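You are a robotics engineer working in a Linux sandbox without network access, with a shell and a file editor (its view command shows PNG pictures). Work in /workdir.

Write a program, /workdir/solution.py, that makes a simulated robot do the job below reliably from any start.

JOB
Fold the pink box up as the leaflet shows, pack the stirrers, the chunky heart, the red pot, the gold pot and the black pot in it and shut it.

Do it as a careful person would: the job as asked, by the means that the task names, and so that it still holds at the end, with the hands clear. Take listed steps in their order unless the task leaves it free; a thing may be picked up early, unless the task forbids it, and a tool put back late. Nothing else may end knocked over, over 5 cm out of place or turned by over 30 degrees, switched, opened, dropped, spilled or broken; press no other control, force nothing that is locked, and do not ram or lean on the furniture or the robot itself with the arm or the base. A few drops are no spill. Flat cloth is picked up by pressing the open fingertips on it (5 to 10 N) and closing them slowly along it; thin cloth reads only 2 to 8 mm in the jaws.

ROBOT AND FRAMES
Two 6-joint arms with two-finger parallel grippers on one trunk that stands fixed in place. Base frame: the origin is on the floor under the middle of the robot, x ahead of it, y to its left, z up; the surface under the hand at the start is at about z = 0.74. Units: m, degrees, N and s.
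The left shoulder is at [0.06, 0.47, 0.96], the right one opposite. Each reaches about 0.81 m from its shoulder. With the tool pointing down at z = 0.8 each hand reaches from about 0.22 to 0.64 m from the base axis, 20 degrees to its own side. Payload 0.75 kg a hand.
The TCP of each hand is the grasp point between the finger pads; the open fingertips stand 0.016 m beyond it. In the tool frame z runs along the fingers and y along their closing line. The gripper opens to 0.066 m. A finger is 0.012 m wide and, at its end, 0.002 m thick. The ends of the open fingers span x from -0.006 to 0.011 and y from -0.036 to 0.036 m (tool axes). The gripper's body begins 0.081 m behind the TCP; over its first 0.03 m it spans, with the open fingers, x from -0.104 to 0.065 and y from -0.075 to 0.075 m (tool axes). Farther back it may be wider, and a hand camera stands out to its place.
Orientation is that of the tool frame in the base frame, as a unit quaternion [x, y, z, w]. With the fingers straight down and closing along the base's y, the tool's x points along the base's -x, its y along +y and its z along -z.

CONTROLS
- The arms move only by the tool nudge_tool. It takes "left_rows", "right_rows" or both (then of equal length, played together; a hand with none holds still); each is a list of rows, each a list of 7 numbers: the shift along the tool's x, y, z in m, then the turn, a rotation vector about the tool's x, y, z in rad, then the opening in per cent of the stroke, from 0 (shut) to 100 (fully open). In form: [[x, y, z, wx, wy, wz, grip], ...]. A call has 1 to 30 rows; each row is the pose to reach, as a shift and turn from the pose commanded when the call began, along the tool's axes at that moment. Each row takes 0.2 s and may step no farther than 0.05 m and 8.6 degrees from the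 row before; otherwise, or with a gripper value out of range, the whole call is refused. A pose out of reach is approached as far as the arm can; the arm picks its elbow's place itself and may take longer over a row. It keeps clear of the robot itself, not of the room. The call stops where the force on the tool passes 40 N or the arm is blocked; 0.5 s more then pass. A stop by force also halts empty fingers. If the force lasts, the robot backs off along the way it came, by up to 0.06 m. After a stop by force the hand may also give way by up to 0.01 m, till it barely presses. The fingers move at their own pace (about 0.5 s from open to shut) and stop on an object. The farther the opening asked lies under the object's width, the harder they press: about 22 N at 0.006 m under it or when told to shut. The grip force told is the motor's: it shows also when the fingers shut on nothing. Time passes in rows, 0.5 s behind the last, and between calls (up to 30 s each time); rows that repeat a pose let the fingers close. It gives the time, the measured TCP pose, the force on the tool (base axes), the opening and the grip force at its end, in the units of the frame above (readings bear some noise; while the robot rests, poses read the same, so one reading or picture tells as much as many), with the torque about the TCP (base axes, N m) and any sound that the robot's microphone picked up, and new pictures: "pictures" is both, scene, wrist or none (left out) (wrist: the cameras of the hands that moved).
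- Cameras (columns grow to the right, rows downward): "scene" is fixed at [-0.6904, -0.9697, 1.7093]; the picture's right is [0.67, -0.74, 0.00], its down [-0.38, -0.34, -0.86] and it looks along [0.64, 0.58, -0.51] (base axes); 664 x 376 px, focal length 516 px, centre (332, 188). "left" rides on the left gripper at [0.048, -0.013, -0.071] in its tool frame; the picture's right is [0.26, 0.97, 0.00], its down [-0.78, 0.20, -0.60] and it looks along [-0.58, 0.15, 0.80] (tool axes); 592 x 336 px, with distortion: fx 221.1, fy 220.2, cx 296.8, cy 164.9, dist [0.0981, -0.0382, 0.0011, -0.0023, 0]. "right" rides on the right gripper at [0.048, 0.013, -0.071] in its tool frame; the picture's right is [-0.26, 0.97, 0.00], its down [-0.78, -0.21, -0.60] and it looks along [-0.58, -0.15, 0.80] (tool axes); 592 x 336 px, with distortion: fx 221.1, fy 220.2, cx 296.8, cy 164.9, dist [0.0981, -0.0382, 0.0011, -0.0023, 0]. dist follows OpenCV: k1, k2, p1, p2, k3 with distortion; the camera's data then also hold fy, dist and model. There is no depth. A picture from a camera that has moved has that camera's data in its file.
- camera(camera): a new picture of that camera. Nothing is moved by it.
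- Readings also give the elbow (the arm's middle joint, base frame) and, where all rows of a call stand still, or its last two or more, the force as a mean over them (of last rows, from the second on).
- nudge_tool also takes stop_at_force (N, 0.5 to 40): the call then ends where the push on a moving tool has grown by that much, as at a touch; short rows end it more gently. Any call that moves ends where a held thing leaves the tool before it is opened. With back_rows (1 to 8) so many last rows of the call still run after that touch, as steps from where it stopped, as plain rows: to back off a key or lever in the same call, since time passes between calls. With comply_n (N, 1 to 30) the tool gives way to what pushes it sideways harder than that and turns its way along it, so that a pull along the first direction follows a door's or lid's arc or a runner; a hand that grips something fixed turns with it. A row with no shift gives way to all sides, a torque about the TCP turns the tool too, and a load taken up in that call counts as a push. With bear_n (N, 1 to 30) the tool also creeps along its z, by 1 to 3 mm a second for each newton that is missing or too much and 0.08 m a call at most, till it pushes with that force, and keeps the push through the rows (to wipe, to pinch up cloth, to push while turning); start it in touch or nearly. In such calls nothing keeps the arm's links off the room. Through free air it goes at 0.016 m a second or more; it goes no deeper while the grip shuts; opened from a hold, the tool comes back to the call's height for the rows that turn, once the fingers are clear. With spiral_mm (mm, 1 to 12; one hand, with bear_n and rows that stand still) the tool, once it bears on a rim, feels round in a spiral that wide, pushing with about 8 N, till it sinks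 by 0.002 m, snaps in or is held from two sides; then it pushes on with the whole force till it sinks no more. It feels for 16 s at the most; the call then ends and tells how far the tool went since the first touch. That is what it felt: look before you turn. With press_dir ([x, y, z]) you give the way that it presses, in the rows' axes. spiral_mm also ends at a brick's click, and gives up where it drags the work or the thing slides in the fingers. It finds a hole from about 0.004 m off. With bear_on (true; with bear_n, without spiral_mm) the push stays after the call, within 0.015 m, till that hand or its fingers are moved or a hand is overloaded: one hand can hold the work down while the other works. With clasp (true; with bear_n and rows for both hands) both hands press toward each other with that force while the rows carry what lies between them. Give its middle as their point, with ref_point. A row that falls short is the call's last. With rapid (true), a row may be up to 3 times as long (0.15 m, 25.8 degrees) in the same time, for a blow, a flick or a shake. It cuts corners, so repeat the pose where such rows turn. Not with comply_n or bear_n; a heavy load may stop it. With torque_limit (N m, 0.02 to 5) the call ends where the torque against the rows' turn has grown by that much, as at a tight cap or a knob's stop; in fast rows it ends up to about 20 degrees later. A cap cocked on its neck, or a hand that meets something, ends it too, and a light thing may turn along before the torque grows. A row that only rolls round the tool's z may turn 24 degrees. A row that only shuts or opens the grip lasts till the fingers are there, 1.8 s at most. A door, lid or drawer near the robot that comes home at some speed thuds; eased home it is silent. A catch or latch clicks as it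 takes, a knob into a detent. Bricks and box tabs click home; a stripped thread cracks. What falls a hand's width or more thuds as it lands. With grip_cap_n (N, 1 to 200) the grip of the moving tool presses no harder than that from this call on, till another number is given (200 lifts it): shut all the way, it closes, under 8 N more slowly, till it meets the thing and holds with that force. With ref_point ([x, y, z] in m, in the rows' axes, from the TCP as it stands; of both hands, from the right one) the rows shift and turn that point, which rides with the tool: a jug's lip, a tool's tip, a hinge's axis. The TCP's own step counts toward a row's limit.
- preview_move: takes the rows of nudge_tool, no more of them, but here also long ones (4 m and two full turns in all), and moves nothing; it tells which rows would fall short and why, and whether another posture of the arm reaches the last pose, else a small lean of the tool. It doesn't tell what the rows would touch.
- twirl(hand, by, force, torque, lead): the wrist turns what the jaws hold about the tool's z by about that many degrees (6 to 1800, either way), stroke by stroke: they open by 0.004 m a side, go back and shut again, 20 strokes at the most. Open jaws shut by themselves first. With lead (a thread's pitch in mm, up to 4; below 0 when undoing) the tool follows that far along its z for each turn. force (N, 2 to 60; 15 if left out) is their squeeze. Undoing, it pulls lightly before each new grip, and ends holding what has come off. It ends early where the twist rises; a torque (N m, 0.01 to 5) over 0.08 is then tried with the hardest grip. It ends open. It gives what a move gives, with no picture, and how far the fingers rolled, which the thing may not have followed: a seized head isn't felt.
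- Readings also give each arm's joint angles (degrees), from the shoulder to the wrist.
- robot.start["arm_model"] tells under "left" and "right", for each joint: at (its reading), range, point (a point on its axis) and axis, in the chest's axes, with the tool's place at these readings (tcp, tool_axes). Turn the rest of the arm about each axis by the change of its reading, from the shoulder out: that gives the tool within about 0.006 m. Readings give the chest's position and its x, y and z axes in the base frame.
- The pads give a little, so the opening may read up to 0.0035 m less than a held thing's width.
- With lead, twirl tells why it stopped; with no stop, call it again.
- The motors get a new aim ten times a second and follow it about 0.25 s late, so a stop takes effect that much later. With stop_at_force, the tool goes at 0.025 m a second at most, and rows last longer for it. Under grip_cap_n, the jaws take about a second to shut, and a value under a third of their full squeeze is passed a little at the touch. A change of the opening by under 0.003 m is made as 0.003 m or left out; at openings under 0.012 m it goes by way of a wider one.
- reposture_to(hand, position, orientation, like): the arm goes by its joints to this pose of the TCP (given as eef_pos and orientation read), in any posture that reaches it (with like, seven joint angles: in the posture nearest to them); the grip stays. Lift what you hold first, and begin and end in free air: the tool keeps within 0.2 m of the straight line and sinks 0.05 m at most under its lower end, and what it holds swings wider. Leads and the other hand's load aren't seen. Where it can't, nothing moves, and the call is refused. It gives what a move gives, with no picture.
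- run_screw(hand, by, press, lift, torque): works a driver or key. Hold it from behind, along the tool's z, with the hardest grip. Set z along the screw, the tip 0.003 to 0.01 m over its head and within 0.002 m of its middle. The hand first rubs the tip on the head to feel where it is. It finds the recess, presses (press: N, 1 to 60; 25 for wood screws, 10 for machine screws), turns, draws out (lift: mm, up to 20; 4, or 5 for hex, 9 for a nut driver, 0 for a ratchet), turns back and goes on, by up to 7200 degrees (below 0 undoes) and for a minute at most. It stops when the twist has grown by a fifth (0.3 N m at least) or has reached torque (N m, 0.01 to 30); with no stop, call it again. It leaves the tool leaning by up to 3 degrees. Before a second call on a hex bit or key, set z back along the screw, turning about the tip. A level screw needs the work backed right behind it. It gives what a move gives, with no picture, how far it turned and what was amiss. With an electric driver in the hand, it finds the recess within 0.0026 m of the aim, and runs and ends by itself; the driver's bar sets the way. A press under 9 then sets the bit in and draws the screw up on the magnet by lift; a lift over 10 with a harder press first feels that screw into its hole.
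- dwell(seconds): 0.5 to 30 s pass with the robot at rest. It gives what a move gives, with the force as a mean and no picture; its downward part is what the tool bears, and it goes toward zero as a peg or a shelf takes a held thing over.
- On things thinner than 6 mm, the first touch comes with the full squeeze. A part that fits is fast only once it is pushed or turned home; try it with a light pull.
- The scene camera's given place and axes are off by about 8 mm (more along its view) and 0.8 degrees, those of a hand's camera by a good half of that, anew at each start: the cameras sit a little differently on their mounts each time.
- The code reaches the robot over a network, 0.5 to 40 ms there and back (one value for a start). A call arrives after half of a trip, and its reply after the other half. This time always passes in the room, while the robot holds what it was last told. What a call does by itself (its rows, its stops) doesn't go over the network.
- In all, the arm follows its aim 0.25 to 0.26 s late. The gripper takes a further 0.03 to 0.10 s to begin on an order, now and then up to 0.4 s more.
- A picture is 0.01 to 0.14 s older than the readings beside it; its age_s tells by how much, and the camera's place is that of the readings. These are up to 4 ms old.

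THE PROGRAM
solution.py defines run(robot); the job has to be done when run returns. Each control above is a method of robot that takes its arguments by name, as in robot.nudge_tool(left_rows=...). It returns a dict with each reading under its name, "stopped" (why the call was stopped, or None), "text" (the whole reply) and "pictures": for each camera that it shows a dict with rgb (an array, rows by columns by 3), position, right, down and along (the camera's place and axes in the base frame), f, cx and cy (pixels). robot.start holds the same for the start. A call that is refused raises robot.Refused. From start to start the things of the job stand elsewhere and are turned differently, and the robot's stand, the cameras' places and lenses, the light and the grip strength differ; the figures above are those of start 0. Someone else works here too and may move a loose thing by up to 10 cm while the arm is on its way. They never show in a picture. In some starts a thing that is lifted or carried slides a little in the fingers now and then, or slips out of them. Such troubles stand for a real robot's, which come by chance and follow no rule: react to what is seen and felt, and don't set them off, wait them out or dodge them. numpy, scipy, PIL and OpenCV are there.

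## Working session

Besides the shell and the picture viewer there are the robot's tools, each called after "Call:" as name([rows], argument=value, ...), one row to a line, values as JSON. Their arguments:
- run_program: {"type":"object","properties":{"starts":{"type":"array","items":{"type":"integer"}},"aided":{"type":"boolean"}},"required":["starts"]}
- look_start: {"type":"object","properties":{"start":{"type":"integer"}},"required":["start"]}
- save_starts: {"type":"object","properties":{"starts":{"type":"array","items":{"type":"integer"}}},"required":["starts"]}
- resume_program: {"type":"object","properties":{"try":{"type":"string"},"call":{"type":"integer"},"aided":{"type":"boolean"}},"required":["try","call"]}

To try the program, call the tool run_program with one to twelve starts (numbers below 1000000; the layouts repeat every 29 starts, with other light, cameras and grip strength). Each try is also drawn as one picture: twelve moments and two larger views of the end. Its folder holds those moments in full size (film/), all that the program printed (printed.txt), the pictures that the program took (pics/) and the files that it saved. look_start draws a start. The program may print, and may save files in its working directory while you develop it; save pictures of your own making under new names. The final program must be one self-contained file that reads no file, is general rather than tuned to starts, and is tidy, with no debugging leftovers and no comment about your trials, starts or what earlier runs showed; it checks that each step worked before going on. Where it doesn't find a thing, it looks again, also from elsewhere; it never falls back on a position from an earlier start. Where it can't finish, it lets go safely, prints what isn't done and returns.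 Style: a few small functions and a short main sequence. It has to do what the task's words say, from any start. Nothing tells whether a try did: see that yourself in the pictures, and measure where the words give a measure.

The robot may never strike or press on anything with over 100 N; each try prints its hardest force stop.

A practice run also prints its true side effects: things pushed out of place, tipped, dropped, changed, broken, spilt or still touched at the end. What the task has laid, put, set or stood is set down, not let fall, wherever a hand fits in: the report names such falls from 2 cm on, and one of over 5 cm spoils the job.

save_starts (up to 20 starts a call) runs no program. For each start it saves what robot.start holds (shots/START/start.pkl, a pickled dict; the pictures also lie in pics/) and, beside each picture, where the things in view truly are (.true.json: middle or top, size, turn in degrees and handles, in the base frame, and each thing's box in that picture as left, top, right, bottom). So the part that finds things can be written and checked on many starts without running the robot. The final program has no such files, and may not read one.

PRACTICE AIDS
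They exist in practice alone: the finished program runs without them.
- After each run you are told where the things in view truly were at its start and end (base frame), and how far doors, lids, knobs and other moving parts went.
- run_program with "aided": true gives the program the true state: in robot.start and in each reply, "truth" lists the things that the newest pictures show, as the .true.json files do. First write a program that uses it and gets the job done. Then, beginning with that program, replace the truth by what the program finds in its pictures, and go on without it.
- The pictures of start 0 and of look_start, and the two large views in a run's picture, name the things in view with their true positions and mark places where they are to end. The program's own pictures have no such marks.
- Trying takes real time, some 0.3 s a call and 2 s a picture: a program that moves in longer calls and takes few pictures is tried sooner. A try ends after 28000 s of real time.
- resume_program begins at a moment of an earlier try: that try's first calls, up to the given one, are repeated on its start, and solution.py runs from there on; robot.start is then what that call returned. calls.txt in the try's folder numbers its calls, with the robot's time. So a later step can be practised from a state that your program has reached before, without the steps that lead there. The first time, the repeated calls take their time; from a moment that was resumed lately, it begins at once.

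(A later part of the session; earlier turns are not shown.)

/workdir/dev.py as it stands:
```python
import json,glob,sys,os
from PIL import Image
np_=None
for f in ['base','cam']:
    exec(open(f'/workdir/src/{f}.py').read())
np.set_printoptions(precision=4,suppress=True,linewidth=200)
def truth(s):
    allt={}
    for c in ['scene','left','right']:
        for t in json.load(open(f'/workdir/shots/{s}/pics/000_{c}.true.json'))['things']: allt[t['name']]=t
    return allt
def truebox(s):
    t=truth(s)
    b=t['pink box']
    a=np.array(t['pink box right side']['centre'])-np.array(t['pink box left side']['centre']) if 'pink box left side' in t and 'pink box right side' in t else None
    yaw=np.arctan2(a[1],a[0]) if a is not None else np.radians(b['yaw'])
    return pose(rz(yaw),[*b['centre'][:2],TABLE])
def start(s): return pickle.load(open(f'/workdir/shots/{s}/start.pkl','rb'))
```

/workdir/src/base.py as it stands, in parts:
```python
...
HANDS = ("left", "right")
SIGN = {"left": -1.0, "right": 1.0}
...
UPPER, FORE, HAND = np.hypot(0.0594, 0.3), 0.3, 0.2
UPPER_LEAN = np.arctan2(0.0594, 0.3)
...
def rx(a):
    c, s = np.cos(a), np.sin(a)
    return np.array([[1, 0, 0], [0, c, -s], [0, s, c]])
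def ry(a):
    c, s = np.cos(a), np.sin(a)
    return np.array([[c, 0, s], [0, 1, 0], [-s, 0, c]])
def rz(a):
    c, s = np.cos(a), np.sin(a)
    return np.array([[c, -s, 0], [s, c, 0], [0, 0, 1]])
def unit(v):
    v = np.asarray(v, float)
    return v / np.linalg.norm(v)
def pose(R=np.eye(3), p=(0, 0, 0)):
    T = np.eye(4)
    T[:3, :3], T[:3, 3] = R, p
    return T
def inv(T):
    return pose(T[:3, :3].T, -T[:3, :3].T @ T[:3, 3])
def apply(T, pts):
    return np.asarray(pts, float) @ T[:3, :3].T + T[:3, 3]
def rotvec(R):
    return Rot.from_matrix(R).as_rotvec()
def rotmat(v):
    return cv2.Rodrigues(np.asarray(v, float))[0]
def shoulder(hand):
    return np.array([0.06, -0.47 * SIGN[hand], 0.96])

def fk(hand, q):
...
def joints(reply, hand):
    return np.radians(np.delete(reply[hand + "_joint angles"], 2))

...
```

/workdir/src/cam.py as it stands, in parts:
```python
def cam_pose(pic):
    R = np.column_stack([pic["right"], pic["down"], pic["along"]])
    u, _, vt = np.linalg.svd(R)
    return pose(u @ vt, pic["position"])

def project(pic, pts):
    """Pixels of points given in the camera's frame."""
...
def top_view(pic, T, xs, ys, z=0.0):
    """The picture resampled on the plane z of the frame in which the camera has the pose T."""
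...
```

View /workdir/tmp/m.png

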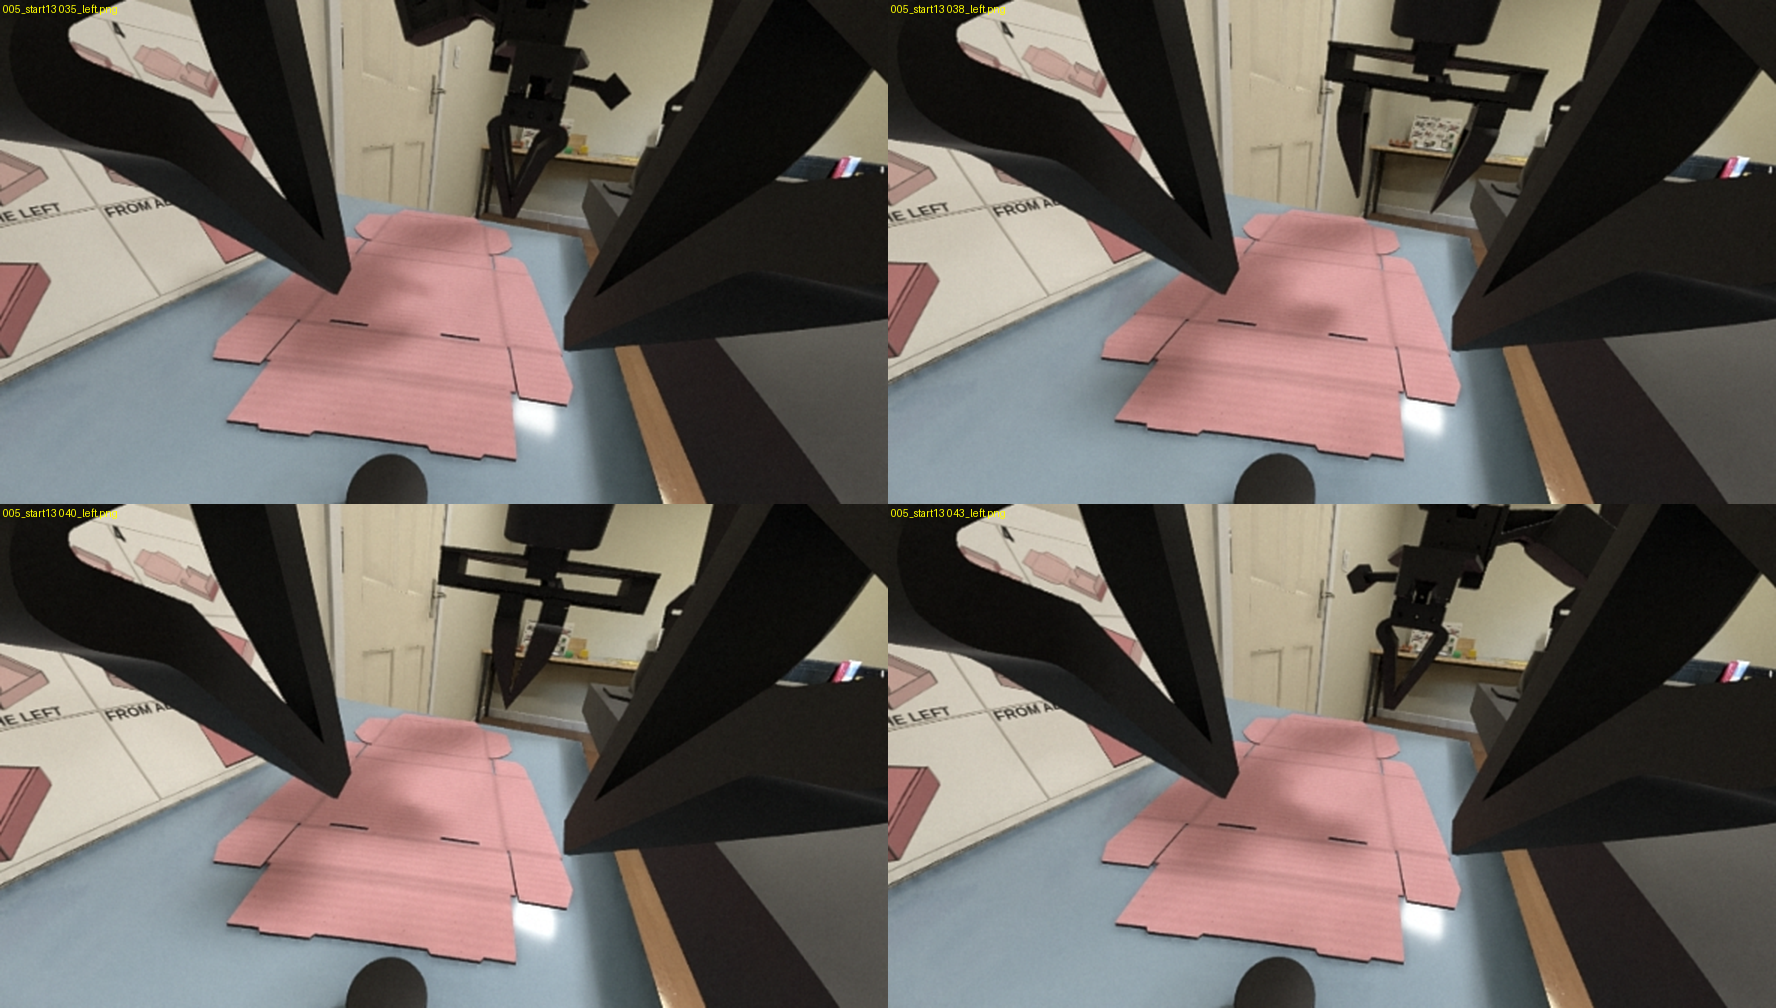

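View /workdir/tmp/m2.png

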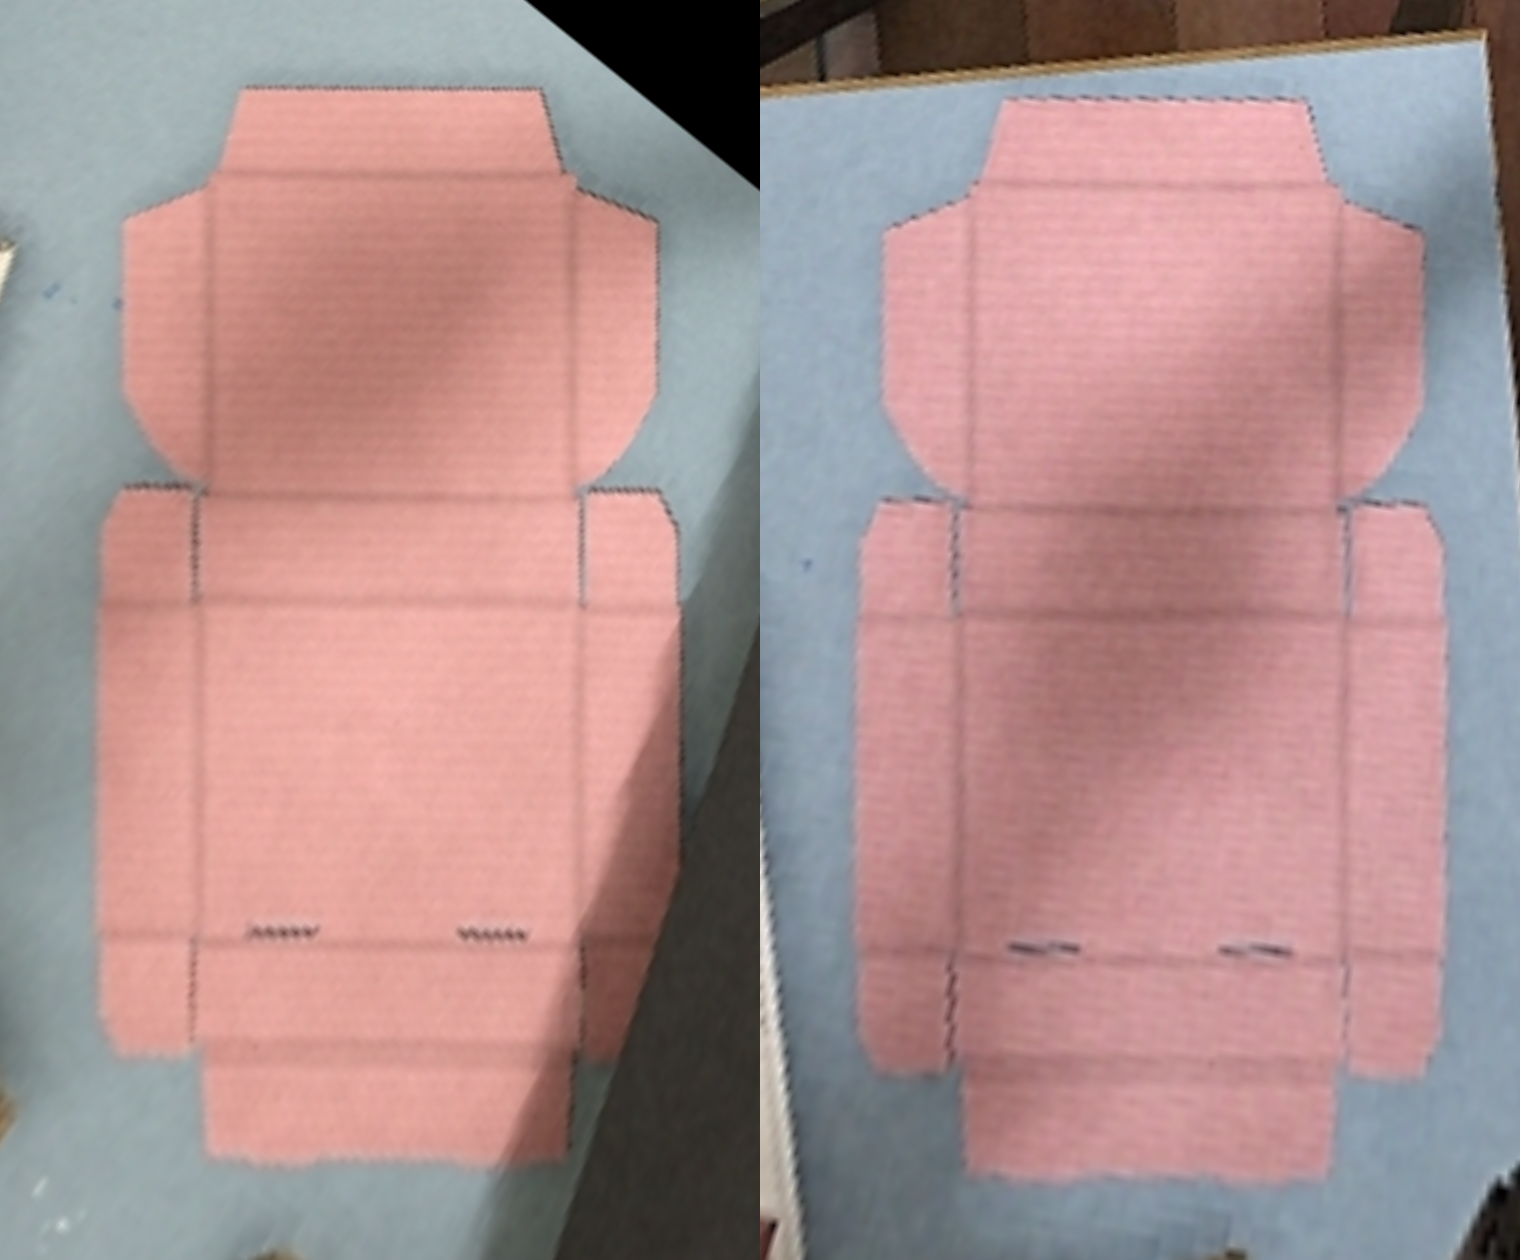

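```bash
cd /workdir; cat > fit0.py <<'E'
exec(open('dev.py').read())
from scipy.optimize import least_squares
from scipy import ndimage
TH=0.0026
P0=dict(iw=92.5,il=194.4,t0=36,t1=68,tl=197.5,fw=95.5,e0=98.5,el=141.5,so=147.7,eo=147,ec=126,ed=140,w0=141,w1x=112,w1y=153,w2x=127,w2y=172,wo=135.5,w3=190,w4=278,w5=297,f0=87,f1=76,fl=345,s0=35,s1=70,sa=77,sb=82)
def segs(P):
    g=type('G',(),P)
    # directed with the card on the left
    chains=[[(0,-g.il),(g.t0,-g.il)],[(g.t0+2,-g.tl),(g.t1-2,-g.tl)],[(g.t1,-g.il),(g.iw,-g.il),(g.iw,-144.4)],
      [(g.e0,-g.el),(g.ed,-g.el),(g.eo,-g.ec),(g.eo,-86)],[(g.so,-83),(g.so,83)],[(g.eo,86),(g.eo,g.ec),(g.ed,g.el),(g.e0,g.el)],
      [(g.w1x,g.w1y),(g.w2x,g.w2y),(g.wo,g.w3),(g.wo,g.w4),(92.4,g.w5)],[(g.f0,301.3),(g.f1,g.fl),(0,g.fl)]]
    S=[(a,b) for c in chains for a,b in zip(c,c[1:])]
    S+= [((-b[0],b[1]),(-a[0],a[1])) for a,b in S]
    return np.array(S)/1000
S0=segs(P0); NS=[max(1,int(np.linalg.norm(b-a)/0.005)) for a,b in S0]
def samples(P):
    pts=[];nr=[]
    for (a,b),n in zip(segs(P),NS):
        t=(np.arange(n)+1)/(n+1)
        pts.append(a+t[:,None]*(b-a)); d=unit(b-a); nr.append(np.tile([d[1],-d[0]],(n,1)))
    pts=np.vstack(pts);nr=np.vstack(nr)
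    return np.c_[pts,np.full(len(pts),TH)],np.c_[nr,np.zeros(len(nr))]
def match(pic,T,pts,nr,rad):
    rgb=pic['rgb'].astype(np.float32)
    pk=rgb[...,0]-rgb[...,1]; V=rgb.max(2)
    c=apply(inv(T),pts); uv=project(pic,c)
    tg=np.cross([0,0,1],nr); t=project(pic,apply(inv(T),pts+tg*1e-3))-uv; t/=np.linalg.norm(t,axis=1)[:,None]+1e-9
    n=np.c_[-t[:,1],t[:,0]]; sg=np.sign(((project(pic,apply(inv(T),pts+nr*1e-3))-uv)*n).sum(1)); n*=sg[:,None]
    s=np.arange(-rad-6,rad+6.01,0.5)
    xy=uv[:,None]+s[None,:,None]*n[:,None]
    def samp(im): return sum(cv2.remap(im,(xy[...,0]+k*t[:,None,0]).astype('f'),(xy[...,1]+k*t[:,None,1]).astype('f'),cv2.INTER_LINEAR) for k in(-1,0,1))/3
    a=samp(pk);v=samp(V)
    g=-ndimage.gaussian_filter1d(a,2,axis=1,order=1)
    okk=(np.roll(v,-10,1)>0.35*np.roll(v,6,1))&(np.roll(a,6,1)>0.12*np.roll(v,6,1))&(np.roll(a,-10,1)<0.05*np.roll(v,-10,1))&(np.abs(s)<=rad)
    i=np.argmax(np.where(ndimage.binary_dilation(okk,np.ones((1,3))),g,-1),1).clip(1,len(s)-2);k=np.arange(len(i))
    den=g[k,i-1]-2*g[k,i]+g[k,i+1]
    d=s[i]+0.5*np.clip(0.5*(g[k,i-1]-g[k,i+1])/np.where(den<0,den,-1),-1,1)
    h,w=V.shape; m=uv+d[:,None]*n
    ok=okk[k,i]&(g[k,i]>1.5)&(den<0)&(c[:,2]>0.03)&(m[:,0]>6)&(m[:,0]<w-6)&(m[:,1]>6)&(m[:,1]<h-6)&(np.hypot(c[:,0],c[:,1])<1.55*c[:,2])
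    return ok,m,n
def tw(x): return pose(rotmat(x[:3]),x[3:6])
def fit(pic,T,P):
    pts,nr=samples(P)
    for rad in [25,15,8,5,3,3]:
        ok,m,n=match(pic,T,pts,nr,rad)
        if ok.sum()<15: return None
        f=lambda x: np.r_[((project(pic,apply(inv(T@tw(x)),pts[ok]))-m[ok])*n[ok]).sum(1),x[:3]*rad*3,x[3:]*rad*25]
        r=least_squares(f,np.zeros(6),loss='cauchy',f_scale=rad/6)
        T=T@tw(r.x)
    return T,ok,m,n,np.median(np.abs(r.fun))
if __name__=='__main__':
    obs=[]
    for s in [0,13]:
        L=pickle.load(open(f'runs/005_start{s}/log.pkl','rb'));B=truebox(s)
        for i,l in enumerate(L):
            for h in HANDS:
                p=l['r'].get('pictures',{}).get(h)
                if p is None: continue
                T0=inv(B)@cam_pose(p)
                o=fit(p,T0,P0)
                if o is None: continue
                T,ok,m,n,e=o
                print(s,i,h,ok.sum(),round(e,2),((B@T)[:3,3]-p['position'])*1000,np.degrees(rotvec((B@T)[:3,:3]@cam_pose(p)[:3,:3].T)).round(1))
                if ok.sum()>60 and e<0.6: obs.append([p,T,ok,m,n])
    keys=list(P0);P=dict(P0)
    for it in range(3):
        def f(x):
            Q={k:P[k]+x[j] for j,k in enumerate(keys)};pts,_=samples(Q);o=len(keys)
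            return np.concatenate([((project(p,apply(inv(T@tw(x[o+6*j:o+6*j+6]*.01)),pts[ok]))-m[ok])*n[ok]).sum(1) for j,(p,T,ok,m,n) in enumerate(obs)]+[x[:o]*0.05,[50*(Q['so']-147.7),50*(Q['il']-194.4)*0.1]])
        r=least_squares(f,np.zeros(len(keys)+6*len(obs)),loss='soft_l1',f_scale=0.3,max_nfev=12)
        P={k:round(float(P[k]+r.x[j]),1) for j,k in enumerate(keys)}
        for j,o in enumerate(obs):
            o[1]=o[1]@tw(r.x[len(keys)+6*j:][:6]*.01); o[2:]=match(o[0],o[1],*samples(P),3)
        print(np.median(np.abs(r.fun)),P)
    xs=np.arange(-0.16,0.16,0.00025);ys=np.arange(0.36,-0.21,-0.00025)
    acc=0;W=0
    for p,T,*_ in obs:
        im,ok=top_view(p,T,xs,ys,TH);X,Y=np.meshgrid(xs,ys)
        w=ok*(cv2.blur(im.max(2),(61,61))>120)/((X-T[0,3])**2+(Y-T[1,3])**2+T[2,3]**2)**4
        acc=acc+im*w[...,None];W=W+w
    Image.fromarray((acc/(W[...,None]+1e-9)).astype('uint8')).transpose(Image.ROTATE_90).save('tmp/m.png')
E
time python3 fit0.py
```

```text
0 0 left 74 0.08 [-18.0986   1.2005  34.0124] [ 0.1 -0.4  0.7]
0 0 right 148 0.16 [ 9.831  -5.6531  5.6985] [ 0.1  2.3 -1. ]
0 1 right 138 0.22 [ 9.9647 -7.4808  5.2626] [ 0.4  2.3 -0.7]
0 2 right 137 0.23 [10.6203 -2.7131  4.2418] [ 0.5  2.6 -1. ]
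0 3 right 95 0.1 [ 2.6618 -3.5568  2.3334] [ 0.7  1.2 -0.9]
0 4 right 92 0.18 [7.6418 1.4897 3.9264] [-0.1  2.1 -1.7]
0 5 right 102 0.15 [ 9.5713 -6.7356  2.8573] [ 0.8  2.4 -0.7]
0 6 right 85 0.12 [ 5.3634 -9.2046  2.7786] [ 1.6  2.3 -0.3]
0 7 right 123 0.12 [ 1.0516 -2.2905  1.9661] [ 0.5  2.2 -1.1]
0 8 right 154 0.18 [2.8046 1.3211 1.6243] [ 0.4  2.5 -1.4]
0 9 right 125 0.25 [-4.9423 -5.2785  1.2536] [ 1.   2.1 -1.3]
0 10 right 97 0.17 [ 4.761  -4.6859  4.3065] [ 0.4  2.4 -1.2]
0 11 right 69 0.13 [ 3.4766 -3.8978 -1.7033] [ 0.5  0.7 -1. ]
0 12 right 95 0.17 [ 9.1236 -8.1607  4.5991] [ 0.4  2.2 -1.4]
0 14 left 178 0.16 [-6.3383  1.2191  2.9503] [-1.5  0.6  0.8]
0 15 left 174 0.15 [-4.9822  2.2733  2.9846] [-1.4  0.8  0.8]
0 16 left 81 0.12 [-13.8506  -8.2198  14.0566] [-0.4  0.7  1.1]
0 17 left 111 0.33 [  2.3464 -17.629   11.1884] [0.3 1.8 1.6]
0 18 left 96 0.13 [-5.4678 -1.1457  4.5071] [-1.1  1.   1.1]
0 19 left 181 0.21 [-6.7747  1.1018  3.1674] [-1.3  0.7  1.4]
0 20 left 68 0.17 [-10.0581  -4.2623  12.084 ] [-0.4  1.3  1.1]
0 21 left 156 0.17 [-6.3007  0.0809  2.3912] [-1.6  0.7  1.1]
0 23 right 109 0.19 [ 8.2306 -2.2311  2.4018] [-0.4  1.8 -1.7]
0 24 right 120 0.23 [ 0.052  -1.6697  1.6273] [ 0.1  1.7 -1.5]
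0 25 right 51 0.1 [0.6722 3.1681 1.204 ] [-0.1  1.6 -1.7]
0 26 right 67 0.15 [ -3.8351 -12.6878  -3.1071] [ 0.9  2.1 -2. ]
0 27 right 60 0.06 [  7.0604 -14.5347   6.3809] [ 1.   2.1 -1. ]
13 0 left 58 0.14 [-2.8647 12.2578 10.3757] [-2.1 -2.3  1.4]
13 0 right 190 0.11 [ 0.4697  9.8222 -6.4007] [-3.3 -3.8  0.6]
13 1 right 151 0.1 [ 1.1356  9.6872 -6.9735] [-4.5 -3.   2.5]
13 2 right 86 0.1 [-2.4327  2.5595 -3.2449] [-4.3 -1.8  3.4]
13 3 right 73 0.08 [-1.595   2.743  -5.0807] [-4.3 -1.2  4.8]
13 4 right 87 0.1 [ 3.9014  8.924  -5.7625] [-5.  -1.8  4. ]
13 5 right 87 0.1 [-0.3509  2.2021 -3.6532] [-3.7 -2.9  3.9]
13 6 right 95 0.12 [ 9.838  -7.9201  6.8303] [-2.2 -0.8  4.9]
13 7 right 96 0.19 [12.175  -0.1395 -0.6691] [-2.5 -1.5  4.8]
13 8 right 126 0.15 [1.8071 5.6336 1.3777] [-4.1 -2.5  3.5]
13 9 right 173 0.18 [0.2667 5.5649 4.4736] [-4.8 -1.4  3.8]
13 10 right 131 0.1 [-2.4928  4.0289  1.3951] [-4.4 -1.9  3.5]
13 11 right 106 0.12 [-0.0557  4.8448 -2.1658] [-3.2 -2.8  5.5]
13 12 right 68 0.12 [-3.2047 -1.3206 -6.3768] [-2.9 -4.1  5.3]
13 13 right 118 0.07 [ 1.9243  5.8519 -5.9376] [-4.9 -2.4  3.8]
13 15 left 177 0.2 [-6.9739 -2.2721 -2.2829] [-3.1 -1.4  2.3]
13 16 left 166 0.12 [-7.5587 -1.3017 -2.5412] [-3.3 -1.3  2.4]
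13 17 left 148 0.17 [-3.0854 -0.939  -0.1534] [-3.2 -0.4  2.3]
13 18 left 87 0.18 [-15.2801  -3.7984  -1.486 ] [-2.4 -1.9  1.4]
13 19 left 135 0.16 [-6.9114 -2.4047 -2.3817] [-3.2 -1.4  2.5]
13 20 left 156 0.11 [-7.9514 -5.46   -3.6098] [-3.3 -1.1  2.5]
13 21 left 125 0.12 [-4.7991 -4.9366 -1.9101] [-2.9 -1.3  2.8]
13 22 left 142 0.18 [-1.0552 -5.2668  1.7042] [-3.3 -0.   3.1]
13 23 left 184 0.12 [-6.6165 -1.0991 -2.1472] [-3.5 -1.1  2.2]
13 25 right 90 0.4 [-49.8059  59.1423 -87.9415] [ -6.1 -19.   -4.1]
13 26 right 103 0.09 [4.3371 1.0579 0.9489] [-2.7 -2.9  4.9]
13 27 right 65 0.17 [ 2.293   3.6283 -0.0064] [-2.4 -3.1  5. ]
13 28 right 86 0.12 [-1.3215 -7.46    1.7793] [-1.4 -3.7  3.7]
13 29 right 63 0.1 [-19.9275  -1.0269  -8.586 ] [-2.6 -5.9  2.6]
0.06290572187716409 {'iw': 92.6, 'il': 193.2, 't0': 36.1, 't1': 67.9, 'tl': 196.2, 'fw': 95.5, 'e0': 98.5, 'el': 142.7, 'so': 147.7, 'eo': 145.8, 'ec': 122.6, 'ed': 136.0, 'w0': 141.0, 'w1x': 111.4, 'w1y': 153.4, 'w2x': 125.5, 'w2y': 172.7, 'wo': 135.2, 'w3': 192.3, 'w4': 278.7, 'w5': 295.5, 'f0': 87.7, 'f1': 75.7, 'fl': 344.9, 's0': 35.0, 's1': 70.0, 'sa': 77.0, 'sb': 82.0}
0.057925099105376465 {'iw': 92.6, 'il': 193.1, 't0': 37.3, 't1': 67.6, 'tl': 196.1, 'fw': 95.5, 'e0': 101.2, 'el': 142.8, 'so': 147.7, 'eo': 145.8, 'ec': 122.7, 'ed': 135.8, 'w0': 141.0, 'w1x': 111.2, 'w1y': 153.3, 'w2x': 124.8, 'w2y': 171.6, 'wo': 135.2, 'w3': 192.2, 'w4': 278.6, 'w5': 295.4, 'f0': 87.7, 'f1': 75.6, 'fl': 344.7, 's0': 35.0, 's1': 70.0, 'sa': 77.0, 'sb': 82.0}
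0.058621162096976195 {'iw': 92.6, 'il': 193.2, 't0': 37.0, 't1': 66.3, 'tl': 196.1, 'fw': 95.5, 'e0': 101.1, 'el': 142.8, 'so': 147.7, 'eo': 145.8, 'ec': 122.8, 'ed': 135.7, 'w0': 141.0, 'w1x': 111.2, 'w1y': 153.5, 'w2x': 124.4, 'w2y': 170.9, 'wo': 135.2, 'w3': 192.1, 'w4': 278.6, 'w5': 295.4, 'f0': 87.7, 'f1': 75.6, 'fl': 344.7, 's0': 35.0, 's1': 70.0, 'sa': 77.0, 'sb': 82.0}
real	1m26.107s
user	1m29.580s
sys	0m6.179s
```

```bash
cd /workdir; python3 - <<'E'
from PIL import Image
import numpy as np
from scipy import ndimage, signal
im=np.array(Image.open('tmp/m.png').transpose(Image.ROTATE_270)).astype(float)
xs=np.arange(-0.16,0.16,0.00025)*1000;ys=np.arange(0.36,-0.21,-0.00025)*1000
def prof(p,c,name):
    p=ndimage.gaussian_filter1d(p,4)-ndimage.gaussian_filter1d(p,40)
    i,_=signal.find_peaks(-p,prominence=2.5)
    print(name,[(round(float(c[k]),1),round(float(p[k]))) for k in i])
R=im[...,0]
prof(R[:,np.abs(xs)<25].mean(1),ys,'Y centre')
prof(R[:,(np.abs(xs)>105)&(np.abs(xs)<135)].mean(1),ys,'Y ears')
prof(R[:,(np.abs(xs)>42)&(np.abs(xs)<62)].mean(1),ys,'Y slots')
prof(R[np.abs(ys)<60].mean(0),xs,'X base')
prof(R[np.abs(ys-230)<40].mean(0),xs,'X lid')
prof(R[np.abs(np.abs(ys)-112)<18].mean(0),xs,'X slit')
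Image.open('tmp/m.png').resize((1710,960)).save('tmp/m2.png')
E
```

```text
Y centre [(347.5, -32), (325.3, -1), (313.0, -3), (301.3, -14), (278.0, -1), (270.5, -1), (262.8, -1), (255.3, -1), (247.3, -1), (232.0, -1), (224.5, -2), (209.0, -2), (193.8, -2), (162.8, -2), (154.0, -4), (139.3, -15), (109.0, -1), (87.8, -12), (59.0, -3), (38.0, -2), (22.8, -2), (7.5, -2), (-46.7, -3), (-86.0, -14), (-102.7, -1), (-118.0, 1), (-126.0, 2), (-136.5, -13), (-143.5, -12), (-156.2, 4), (-163.7, 3), (-171.2, 1), (-178.7, 0), (-195.2, -32)]
Y ears [(340.5, -4), (291.0, -18), (255.8, 1), (231.5, -5), (202.0, 1), (162.8, -3), (145.3, -34), (106.3, -2), (84.8, -12), (49.0, -3), (11.5, -1), (-37.0, -3), (-81.7, -7), (-117.0, -1), (-125.0, -2), (-144.0, -38), (-165.2, -5)]
Y slots [(347.3, -32), (324.3, -3), (301.5, -14), (278.0, -1), (270.5, -1), (262.8, -1), (255.3, -2), (247.5, -2), (239.8, -2), (232.3, -2), (224.3, -1), (217.0, -1), (201.0, -4), (171.5, -5), (139.3, -13), (109.3, -2), (87.8, -12), (69.0, -2), (54.0, -1), (46.0, 0), (23.0, -2), (-0.2, -2), (-15.5, -2), (-45.5, -2), (-54.0, -1), (-79.2, -75), (-86.7, 3), (-117.7, -3), (-136.5, -8), (-143.5, -5), (-162.2, -2), (-198.0, -29)]
X base [(-150.2, -24), (-119.0, 0), (-96.0, -13), (-36.5, -1), (21.3, -1), (96.8, -11), (121.5, 0), (128.3, -1), (149.8, -20)]
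X lid [(-138.2, -26), (-91.2, -13), (-24.7, -2), (46.5, -2), (92.5, -9), (115.5, -9), (137.8, -13)]
X slit [(-148.5, -27), (-122.7, 1), (-98.5, -69), (-45.5, -2), (51.3, -3), (98.5, -48), (113.8, -1), (147.8, -31)]
```

View /workdir/tmp/m2.png

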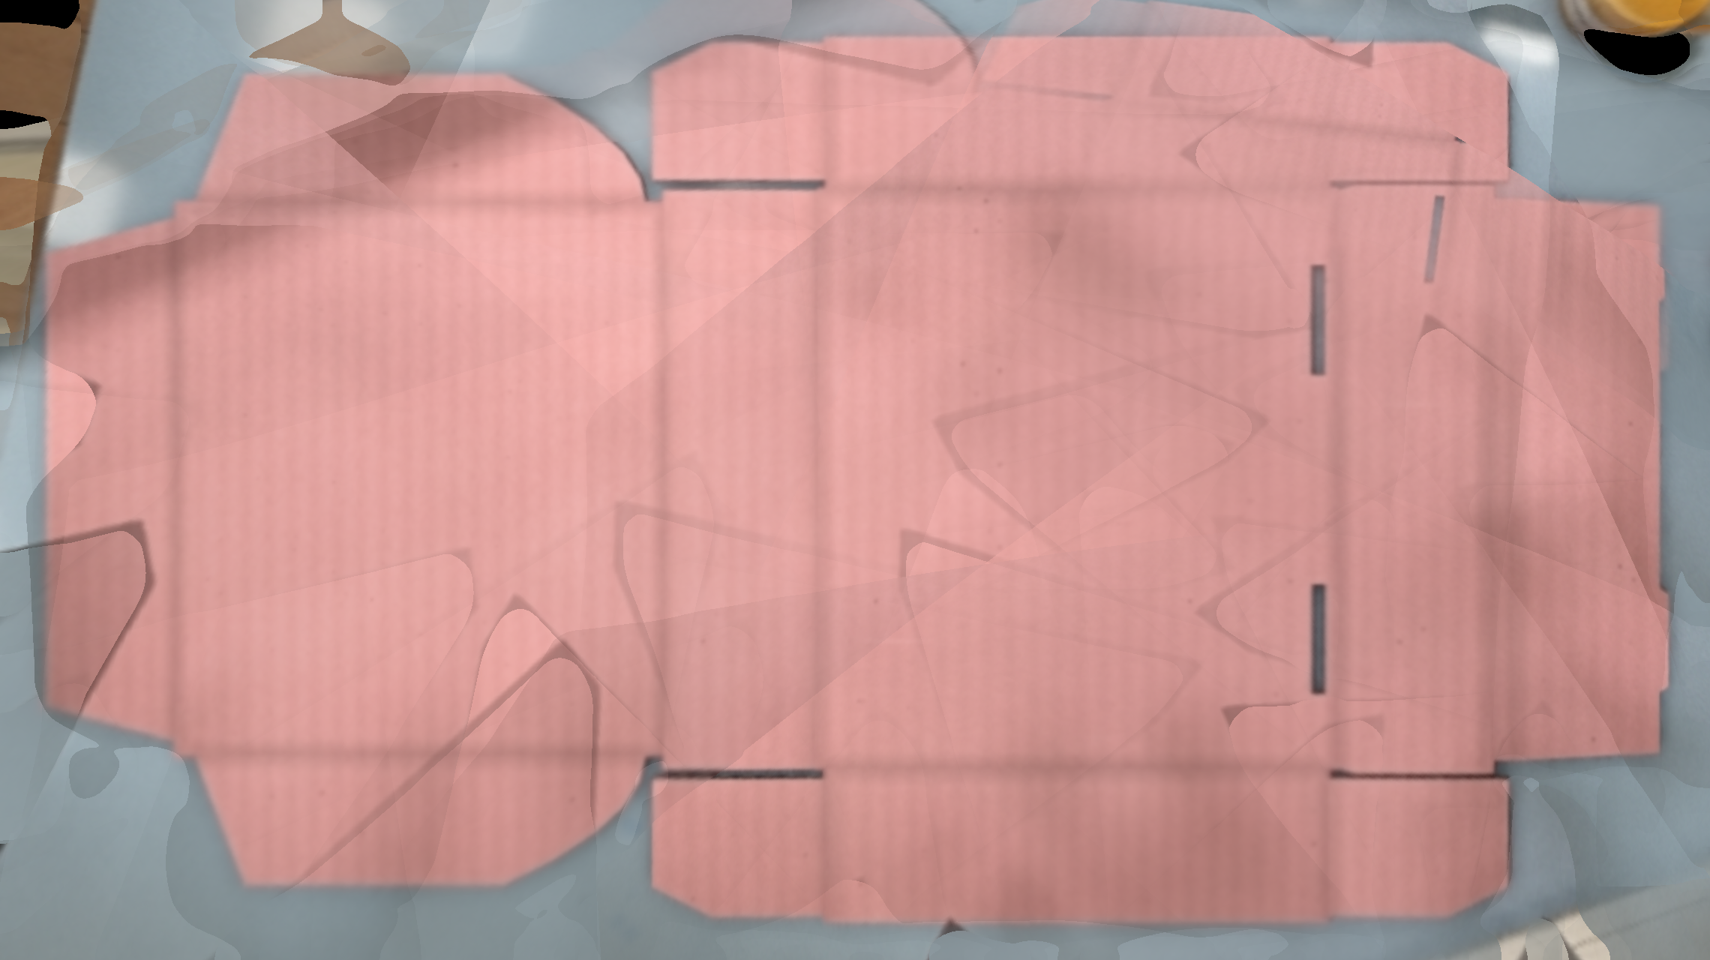

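```bash
cd /workdir; cat > fit1.py <<'E'
exec(open('fit0.py').read().split("if __name__")[0])
P={'iw': 92.6, 'il': 193.2, 't0': 37.0, 't1': 66.3, 'tl': 196.1, 'fw': 95.5, 'e0': 101.1, 'el': 142.8, 'so': 147.7, 'eo': 145.8, 'ec': 122.8, 'ed': 135.7, 'w0': 141.0, 'w1x': 111.2, 'w1y': 153.5, 'w2x': 124.4, 'w2y': 170.9, 'wo': 135.2, 'w3': 192.1, 'w4': 278.6, 'w5': 295.4, 'f0': 87.7, 'f1': 75.6, 'fl': 344.7}
pts,nr=samples(P); pts[:,1]-=0.0006
from base_torque import *
for s in [0,13]:
  L=pickle.load(open(f'runs/005_start{s}/log.pkl','rb'));B=truebox(s)
  for h in HANDS:
    obs=[]
    for i,l in enumerate(L):
        p=l['r'].get('pictures',{}).get(h)
        if p is None: continue
        o=fit(p,inv(B)@cam_pose(p),P)
        if o is None or o[4]>0.35 or o[1].sum()<50: continue
        q=joints(l['r'],h); T=pose(Rot.from_quat(l['r'][h+'_orientation']).as_matrix(),l['r'][h+'_eef_pos'])
        obs.append((p,q,cam_pose(p),*o[1:4],inv(T)@cam_pose(p),i))
    M=obs[0][6]
    def cam(x,o):
        q=o[1]; tau=gravity(h,q)
        T=fk(h,q+x[:6]+x[12:18]*tau+x[18:24]*np.tanh(tau/SC))
        return T@inv(fk(h,q))@o[2]@tw(x[6:12])
    SC=np.array([1,.3,.3,.05,.05,.02])
    for name,use in [('mount',range(6,12)),('joint',range(6)),('j+m',range(12)),('j+m+sag',range(18)),('j+m+back',[*range(12),*range(18,24)]),('all',range(24))]:
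        use=list(use)
        def full(y):
            x=np.zeros(24);x[use]=y;return x
        def res(y):
            x=full(y)
            return [((project(o[0],apply(inv(cam(x,o))@B,pts[o[3]]))-o[4][o[3]])*o[5][o[3]]).sum(1) for o in obs]
        pr=1/np.r_[[.05]*6,[.01]*3,[.005]*3,[.02]*6,[.02]*6]
        r=least_squares(lambda y:np.r_[np.concatenate(res(y)),y*pr[use]*2],np.zeros(len(use)),loss='soft_l1',f_scale=0.5)
        x=full(r.x)
        print(s,h,name,np.array([np.median(np.abs(e)) for e in res(r.x)]).round(1))
        if name in('j+m','j+m+sag','j+m+back','all'):print('     dq',np.degrees(x[:6]).round(1),'mount',np.degrees(x[6:9]).round(1),(x[9:12]*1000).round(1),'sag',np.degrees(x[13:18]).round(2),'back',np.degrees(x[19:24]).round(2))
print(M)
E
cat > base_torque.py <<'E'
import sys;sys.path.insert(0,'/workdir/src')
from base import *
def gravity(hand,q):
    """rough gravity torque on each joint"""
    s=SIGN[hand];S=shoulder(hand)
    R1=rz(s*q[0]);E=S+R1@ry(q[1]+UPPER_LEAN)[:,2]*UPPER
    R3=R1@ry(q[1]+q[2]-np.pi/2);W=E+R3[:,0]*FORE
    R4=R3@rx(s*q[3]);T=fk(hand,q)
    m=[(0.8,(S+E)/2),(0.75,(E+W)/2),(0.75,apply(T,[-0.015,0,-0.13]))]
    ax=[(s*R1[:,2],S,0),(R1[:,1],S,0),(R1[:,1],E,1),(s*R3[:,0],W,2),(R4[:,1],W,2),(s*T[:3,2],W,2)]
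    return np.array([sum(a@np.cross(c-o,[0,0,-9.81*k]) for k,c in m[i:]) for a,o,i in ax])
E
time python3 fit1.py
```

```text
0 left mount [4.5 0.8 0.7 2.4 4.4 0.4 1.9 0.3 1.2]
0 left joint [0.6 0.2 0.3 0.7 2.6 1.1 0.5 2.3 1. ]
0 left j+m [0.8 0.3 0.2 0.2 0.4 0.3 0.2 0.3 0.5]
     dq [ 0.   0.1 -0.6  1.1  0.2  0.7] mount [-0.5 -0.1 -0.1] [-3.3 -3.3 -3.7] sag [0. 0. 0. 0. 0.] back [0. 0. 0. 0. 0.]
0 left j+m+sag [0.3 0.3 0.4 0.1 0.3 0.3 0.2 0.3 0.1]
     dq [ 0.2  0.3 -2.   0.8 -0.2  0.5] mount [-0.4 -0.1 -0.7] [-1.8 -1.6 -5.6] sag [-0.04  0.6  -0.14 -1.61 -0.01] back [0. 0. 0. 0. 0.]
0 left j+m+back [0.5 0.3 0.3 0.3 0.3 0.3 0.3 0.3 0.6]
     dq [-0.   0.  -0.4  1.1 -0.4  0.7] mount [-0.4 -0.  -0.1] [-3.5 -3.4 -3.5] sag [0. 0. 0. 0. 0.] back [ 0.   -0.06 -0.04  0.57 -2.8 ]
0 left all [0.2 0.2 0.4 0.3 0.4 0.2 0.2 0.5 0.1]
     dq [ 0.2  0.3  0.2  0.9 -2.6  0.7] mount [-0.7 -0.1 -0.5] [-1.6 -1.7 -5.5] sag [-0.02 -0.16  1.44 -2.73 -0.01] back [ 0.04  0.03 -0.03  3.03 -0.72]
0 right mount [1.4 1.6 2.  2.1 1.2 0.9 2.4 5.8 6.1 9.4 3.1 1.1 3.  0.7 0.8 9.  4.6 3.9]
0 right joint [0.9 1.2 1.  0.9 0.6 0.8 1.4 1.  0.9 2.  0.8 0.5 1.5 0.7 0.9 3.9 2.1 1.5]
0 right j+m [0.1 0.3 0.2 0.3 0.3 0.2 0.6 0.3 0.2 0.5 0.5 0.6 0.2 0.3 0.3 0.5 0.4 0.3]
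     dq [-0.7 -0.  -0.4  1.2  1.7  0.4] mount [ 0.1  0.1 -0. ] [2.2 3.5 3.6] sag [0. 0. 0. 0. 0.] back [0. 0. 0. 0. 0.]
0 right j+m+sag [0.1 0.2 0.2 0.1 0.2 0.3 0.2 0.2 0.2 0.4 0.4 0.5 0.1 0.2 0.2 0.1 0.6 0.4]
     dq [-0.7  0.6 -0.6  1.2  1.9  0.5] mount [-0.   0.1  0. ] [1.7 3.6 2.7] sag [-0.05 -0.08  0.16 -0.18 -0.01] back [0. 0. 0. 0. 0.]
0 right j+m+back [0.2 0.3 0.1 0.3 0.2 0.2 0.5 0.3 0.2 0.4 0.5 0.5 0.1 0.2 0.3 0.5 0.4 0.3]
     dq [-0.7 -0.  -0.4  1.2  1.7  0.4] mount [ 0.   0.1 -0. ] [2.4 3.5 3.7] sag [0. 0. 0. 0. 0.] back [-0.01 -0.05  0.05 -0.02 -0.6 ]
0 right all [0.1 0.2 0.1 0.1 0.2 0.3 0.2 0.3 0.2 0.3 0.4 0.4 0.2 0.2 0.2 0.2 0.7 0.3]
     dq [-0.7  0.6 -0.5  1.3  1.9  0.5] mount [-0.   0.1  0. ] [2.  3.7 2.7] sag [-0.05 -0.06 -0.07  0.24 -0.  ] back [ 0.07 -0.07  0.05 -0.05 -0.21]
13 left mount [ 1.   1.6  1.4  5.7 10.1  0.7  1.   1.8  2.5  6.4]
13 left joint [0.6 0.8 0.3 0.5 2.  0.4 0.4 0.3 1.1 0.9]
13 left j+m [0.6 0.1 0.3 0.3 0.6 0.2 0.7 0.4 1.1 0.9]
     dq [ 0.4 -0.6  0.8  1.1 -2.5  2.3] mount [-1.   0.4  0.1] [ 1.1 -4.5 -0.5] sag [0. 0. 0. 0. 0.] back [0. 0. 0. 0. 0.]
13 left j+m+sag [0.3 0.1 0.1 0.2 0.2 0.2 0.3 0.2 0.3 0.2]
     dq [ 0.4 -2.3  1.6  1.1 -3.   2.5] mount [-0.9  0.3  0.1] [ 0.8 -3.4  2.2] sag [ 0.1   0.14  3.03 -0.55 -0.01] back [0. 0. 0. 0. 0.]
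13 left j+m+back [0.8 0.1 0.1 0.2 0.2 0.1 0.4 0.2 1.  0.4]
     dq [ 0.4 -1.   1.5  1.1 -2.8  2.5] mount [-1.   0.4  0.1] [ 0.5 -3.2  0.8] sag [0. 0. 0. 0. 0.] back [-0.1   0.11  0.28 -0.06 -0.66]
13 left all [0.3 0.1 0.1 0.2 0.1 0.2 0.3 0.2 0.3 0.3]
     dq [ 0.4 -1.9  1.4  1.1 -3.   2.5] mount [-1.   0.3  0.1] [ 0.7 -3.3  2. ] sag [ 0.09  0.14  2.98 -0.76 -0.  ] back [-0.12  0.11  0.07  0.13 -0.42]
13 right mount [ 4.2  3.9  5.8  3.1  2.2  3.2  2.9  5.8  7.1 14.2 18.5  8.5  1.5 12.4  7.2  5.8  3.6 19.4  0.7]
13 right joint [0.9 1.  1.5 2.2 1.4 1.4 1.3 1.  0.5 0.8 1.  1.  0.9 1.4 1.2 1.  1.6 3.1 1.9]
13 right j+m [0.3 0.3 0.7 0.8 0.8 0.8 0.6 0.4 0.1 0.4 0.2 1.  0.1 0.3 0.3 0.5 0.5 0.6 0.7]
     dq [ 1.2  0.7 -0.8 -4.7  0.8 -1.1] mount [-0.1 -0.3 -0.3] [6.5 0.7 1.2] sag [0. 0. 0. 0. 0.] back [0. 0. 0. 0. 0.]
13 right j+m+sag [0.1 0.2 0.8 0.8 0.6 0.3 0.2 0.1 0.1 0.4 0.3 0.1 0.1 0.3 0.3 0.3 0.2 0.3 0.8]
     dq [ 1.3  2.4 -1.5 -4.8  0.9 -1.1] mount [-0.2 -0.2 -0.2] [ 5.3  1.9 -2.4] sag [-0.14  0.06 -0.99 -1.02 -0.02] back [0. 0. 0. 0. 0.]
13 right j+m+back [0.2 0.3 0.8 0.8 0.7 0.7 0.7 0.4 0.1 0.3 0.2 1.  0.2 0.3 0.3 0.5 0.5 0.6 0.6]
     dq [ 1.2  0.6 -0.7 -4.7  0.9 -1.1] mount [-0.2 -0.3 -0.3] [6.3 0.4 1.6] sag [0. 0. 0. 0. 0.] back [ 0.07 -0.08  0.02  0.04 -0.13]
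13 right all [0.1 0.2 0.7 0.8 0.6 0.3 0.1 0.2 0.1 0.3 0.3 0.1 0.1 0.3 0.3 0.3 0.2 0.3 0.8]
     dq [ 1.3  2.3 -1.4 -4.8  0.9 -1.1] mount [-0.2 -0.2 -0.2] [ 5.3  1.9 -2.5] sag [-0.14  0.08 -0.97 -0.94 -0.  ] back [ 0.12 -0.11 -0.01 -0.01 -0.34]
[[-0.2577 -0.7756 -0.5762  0.048 ]
 [ 0.9662 -0.2066 -0.1541  0.0127]
 [ 0.0005 -0.5964  0.8027 -0.0709]
 [ 0.      0.      0.      1.    ]]
real	0m33.985s
user	0m54.786s
sys	0m0.200s
```

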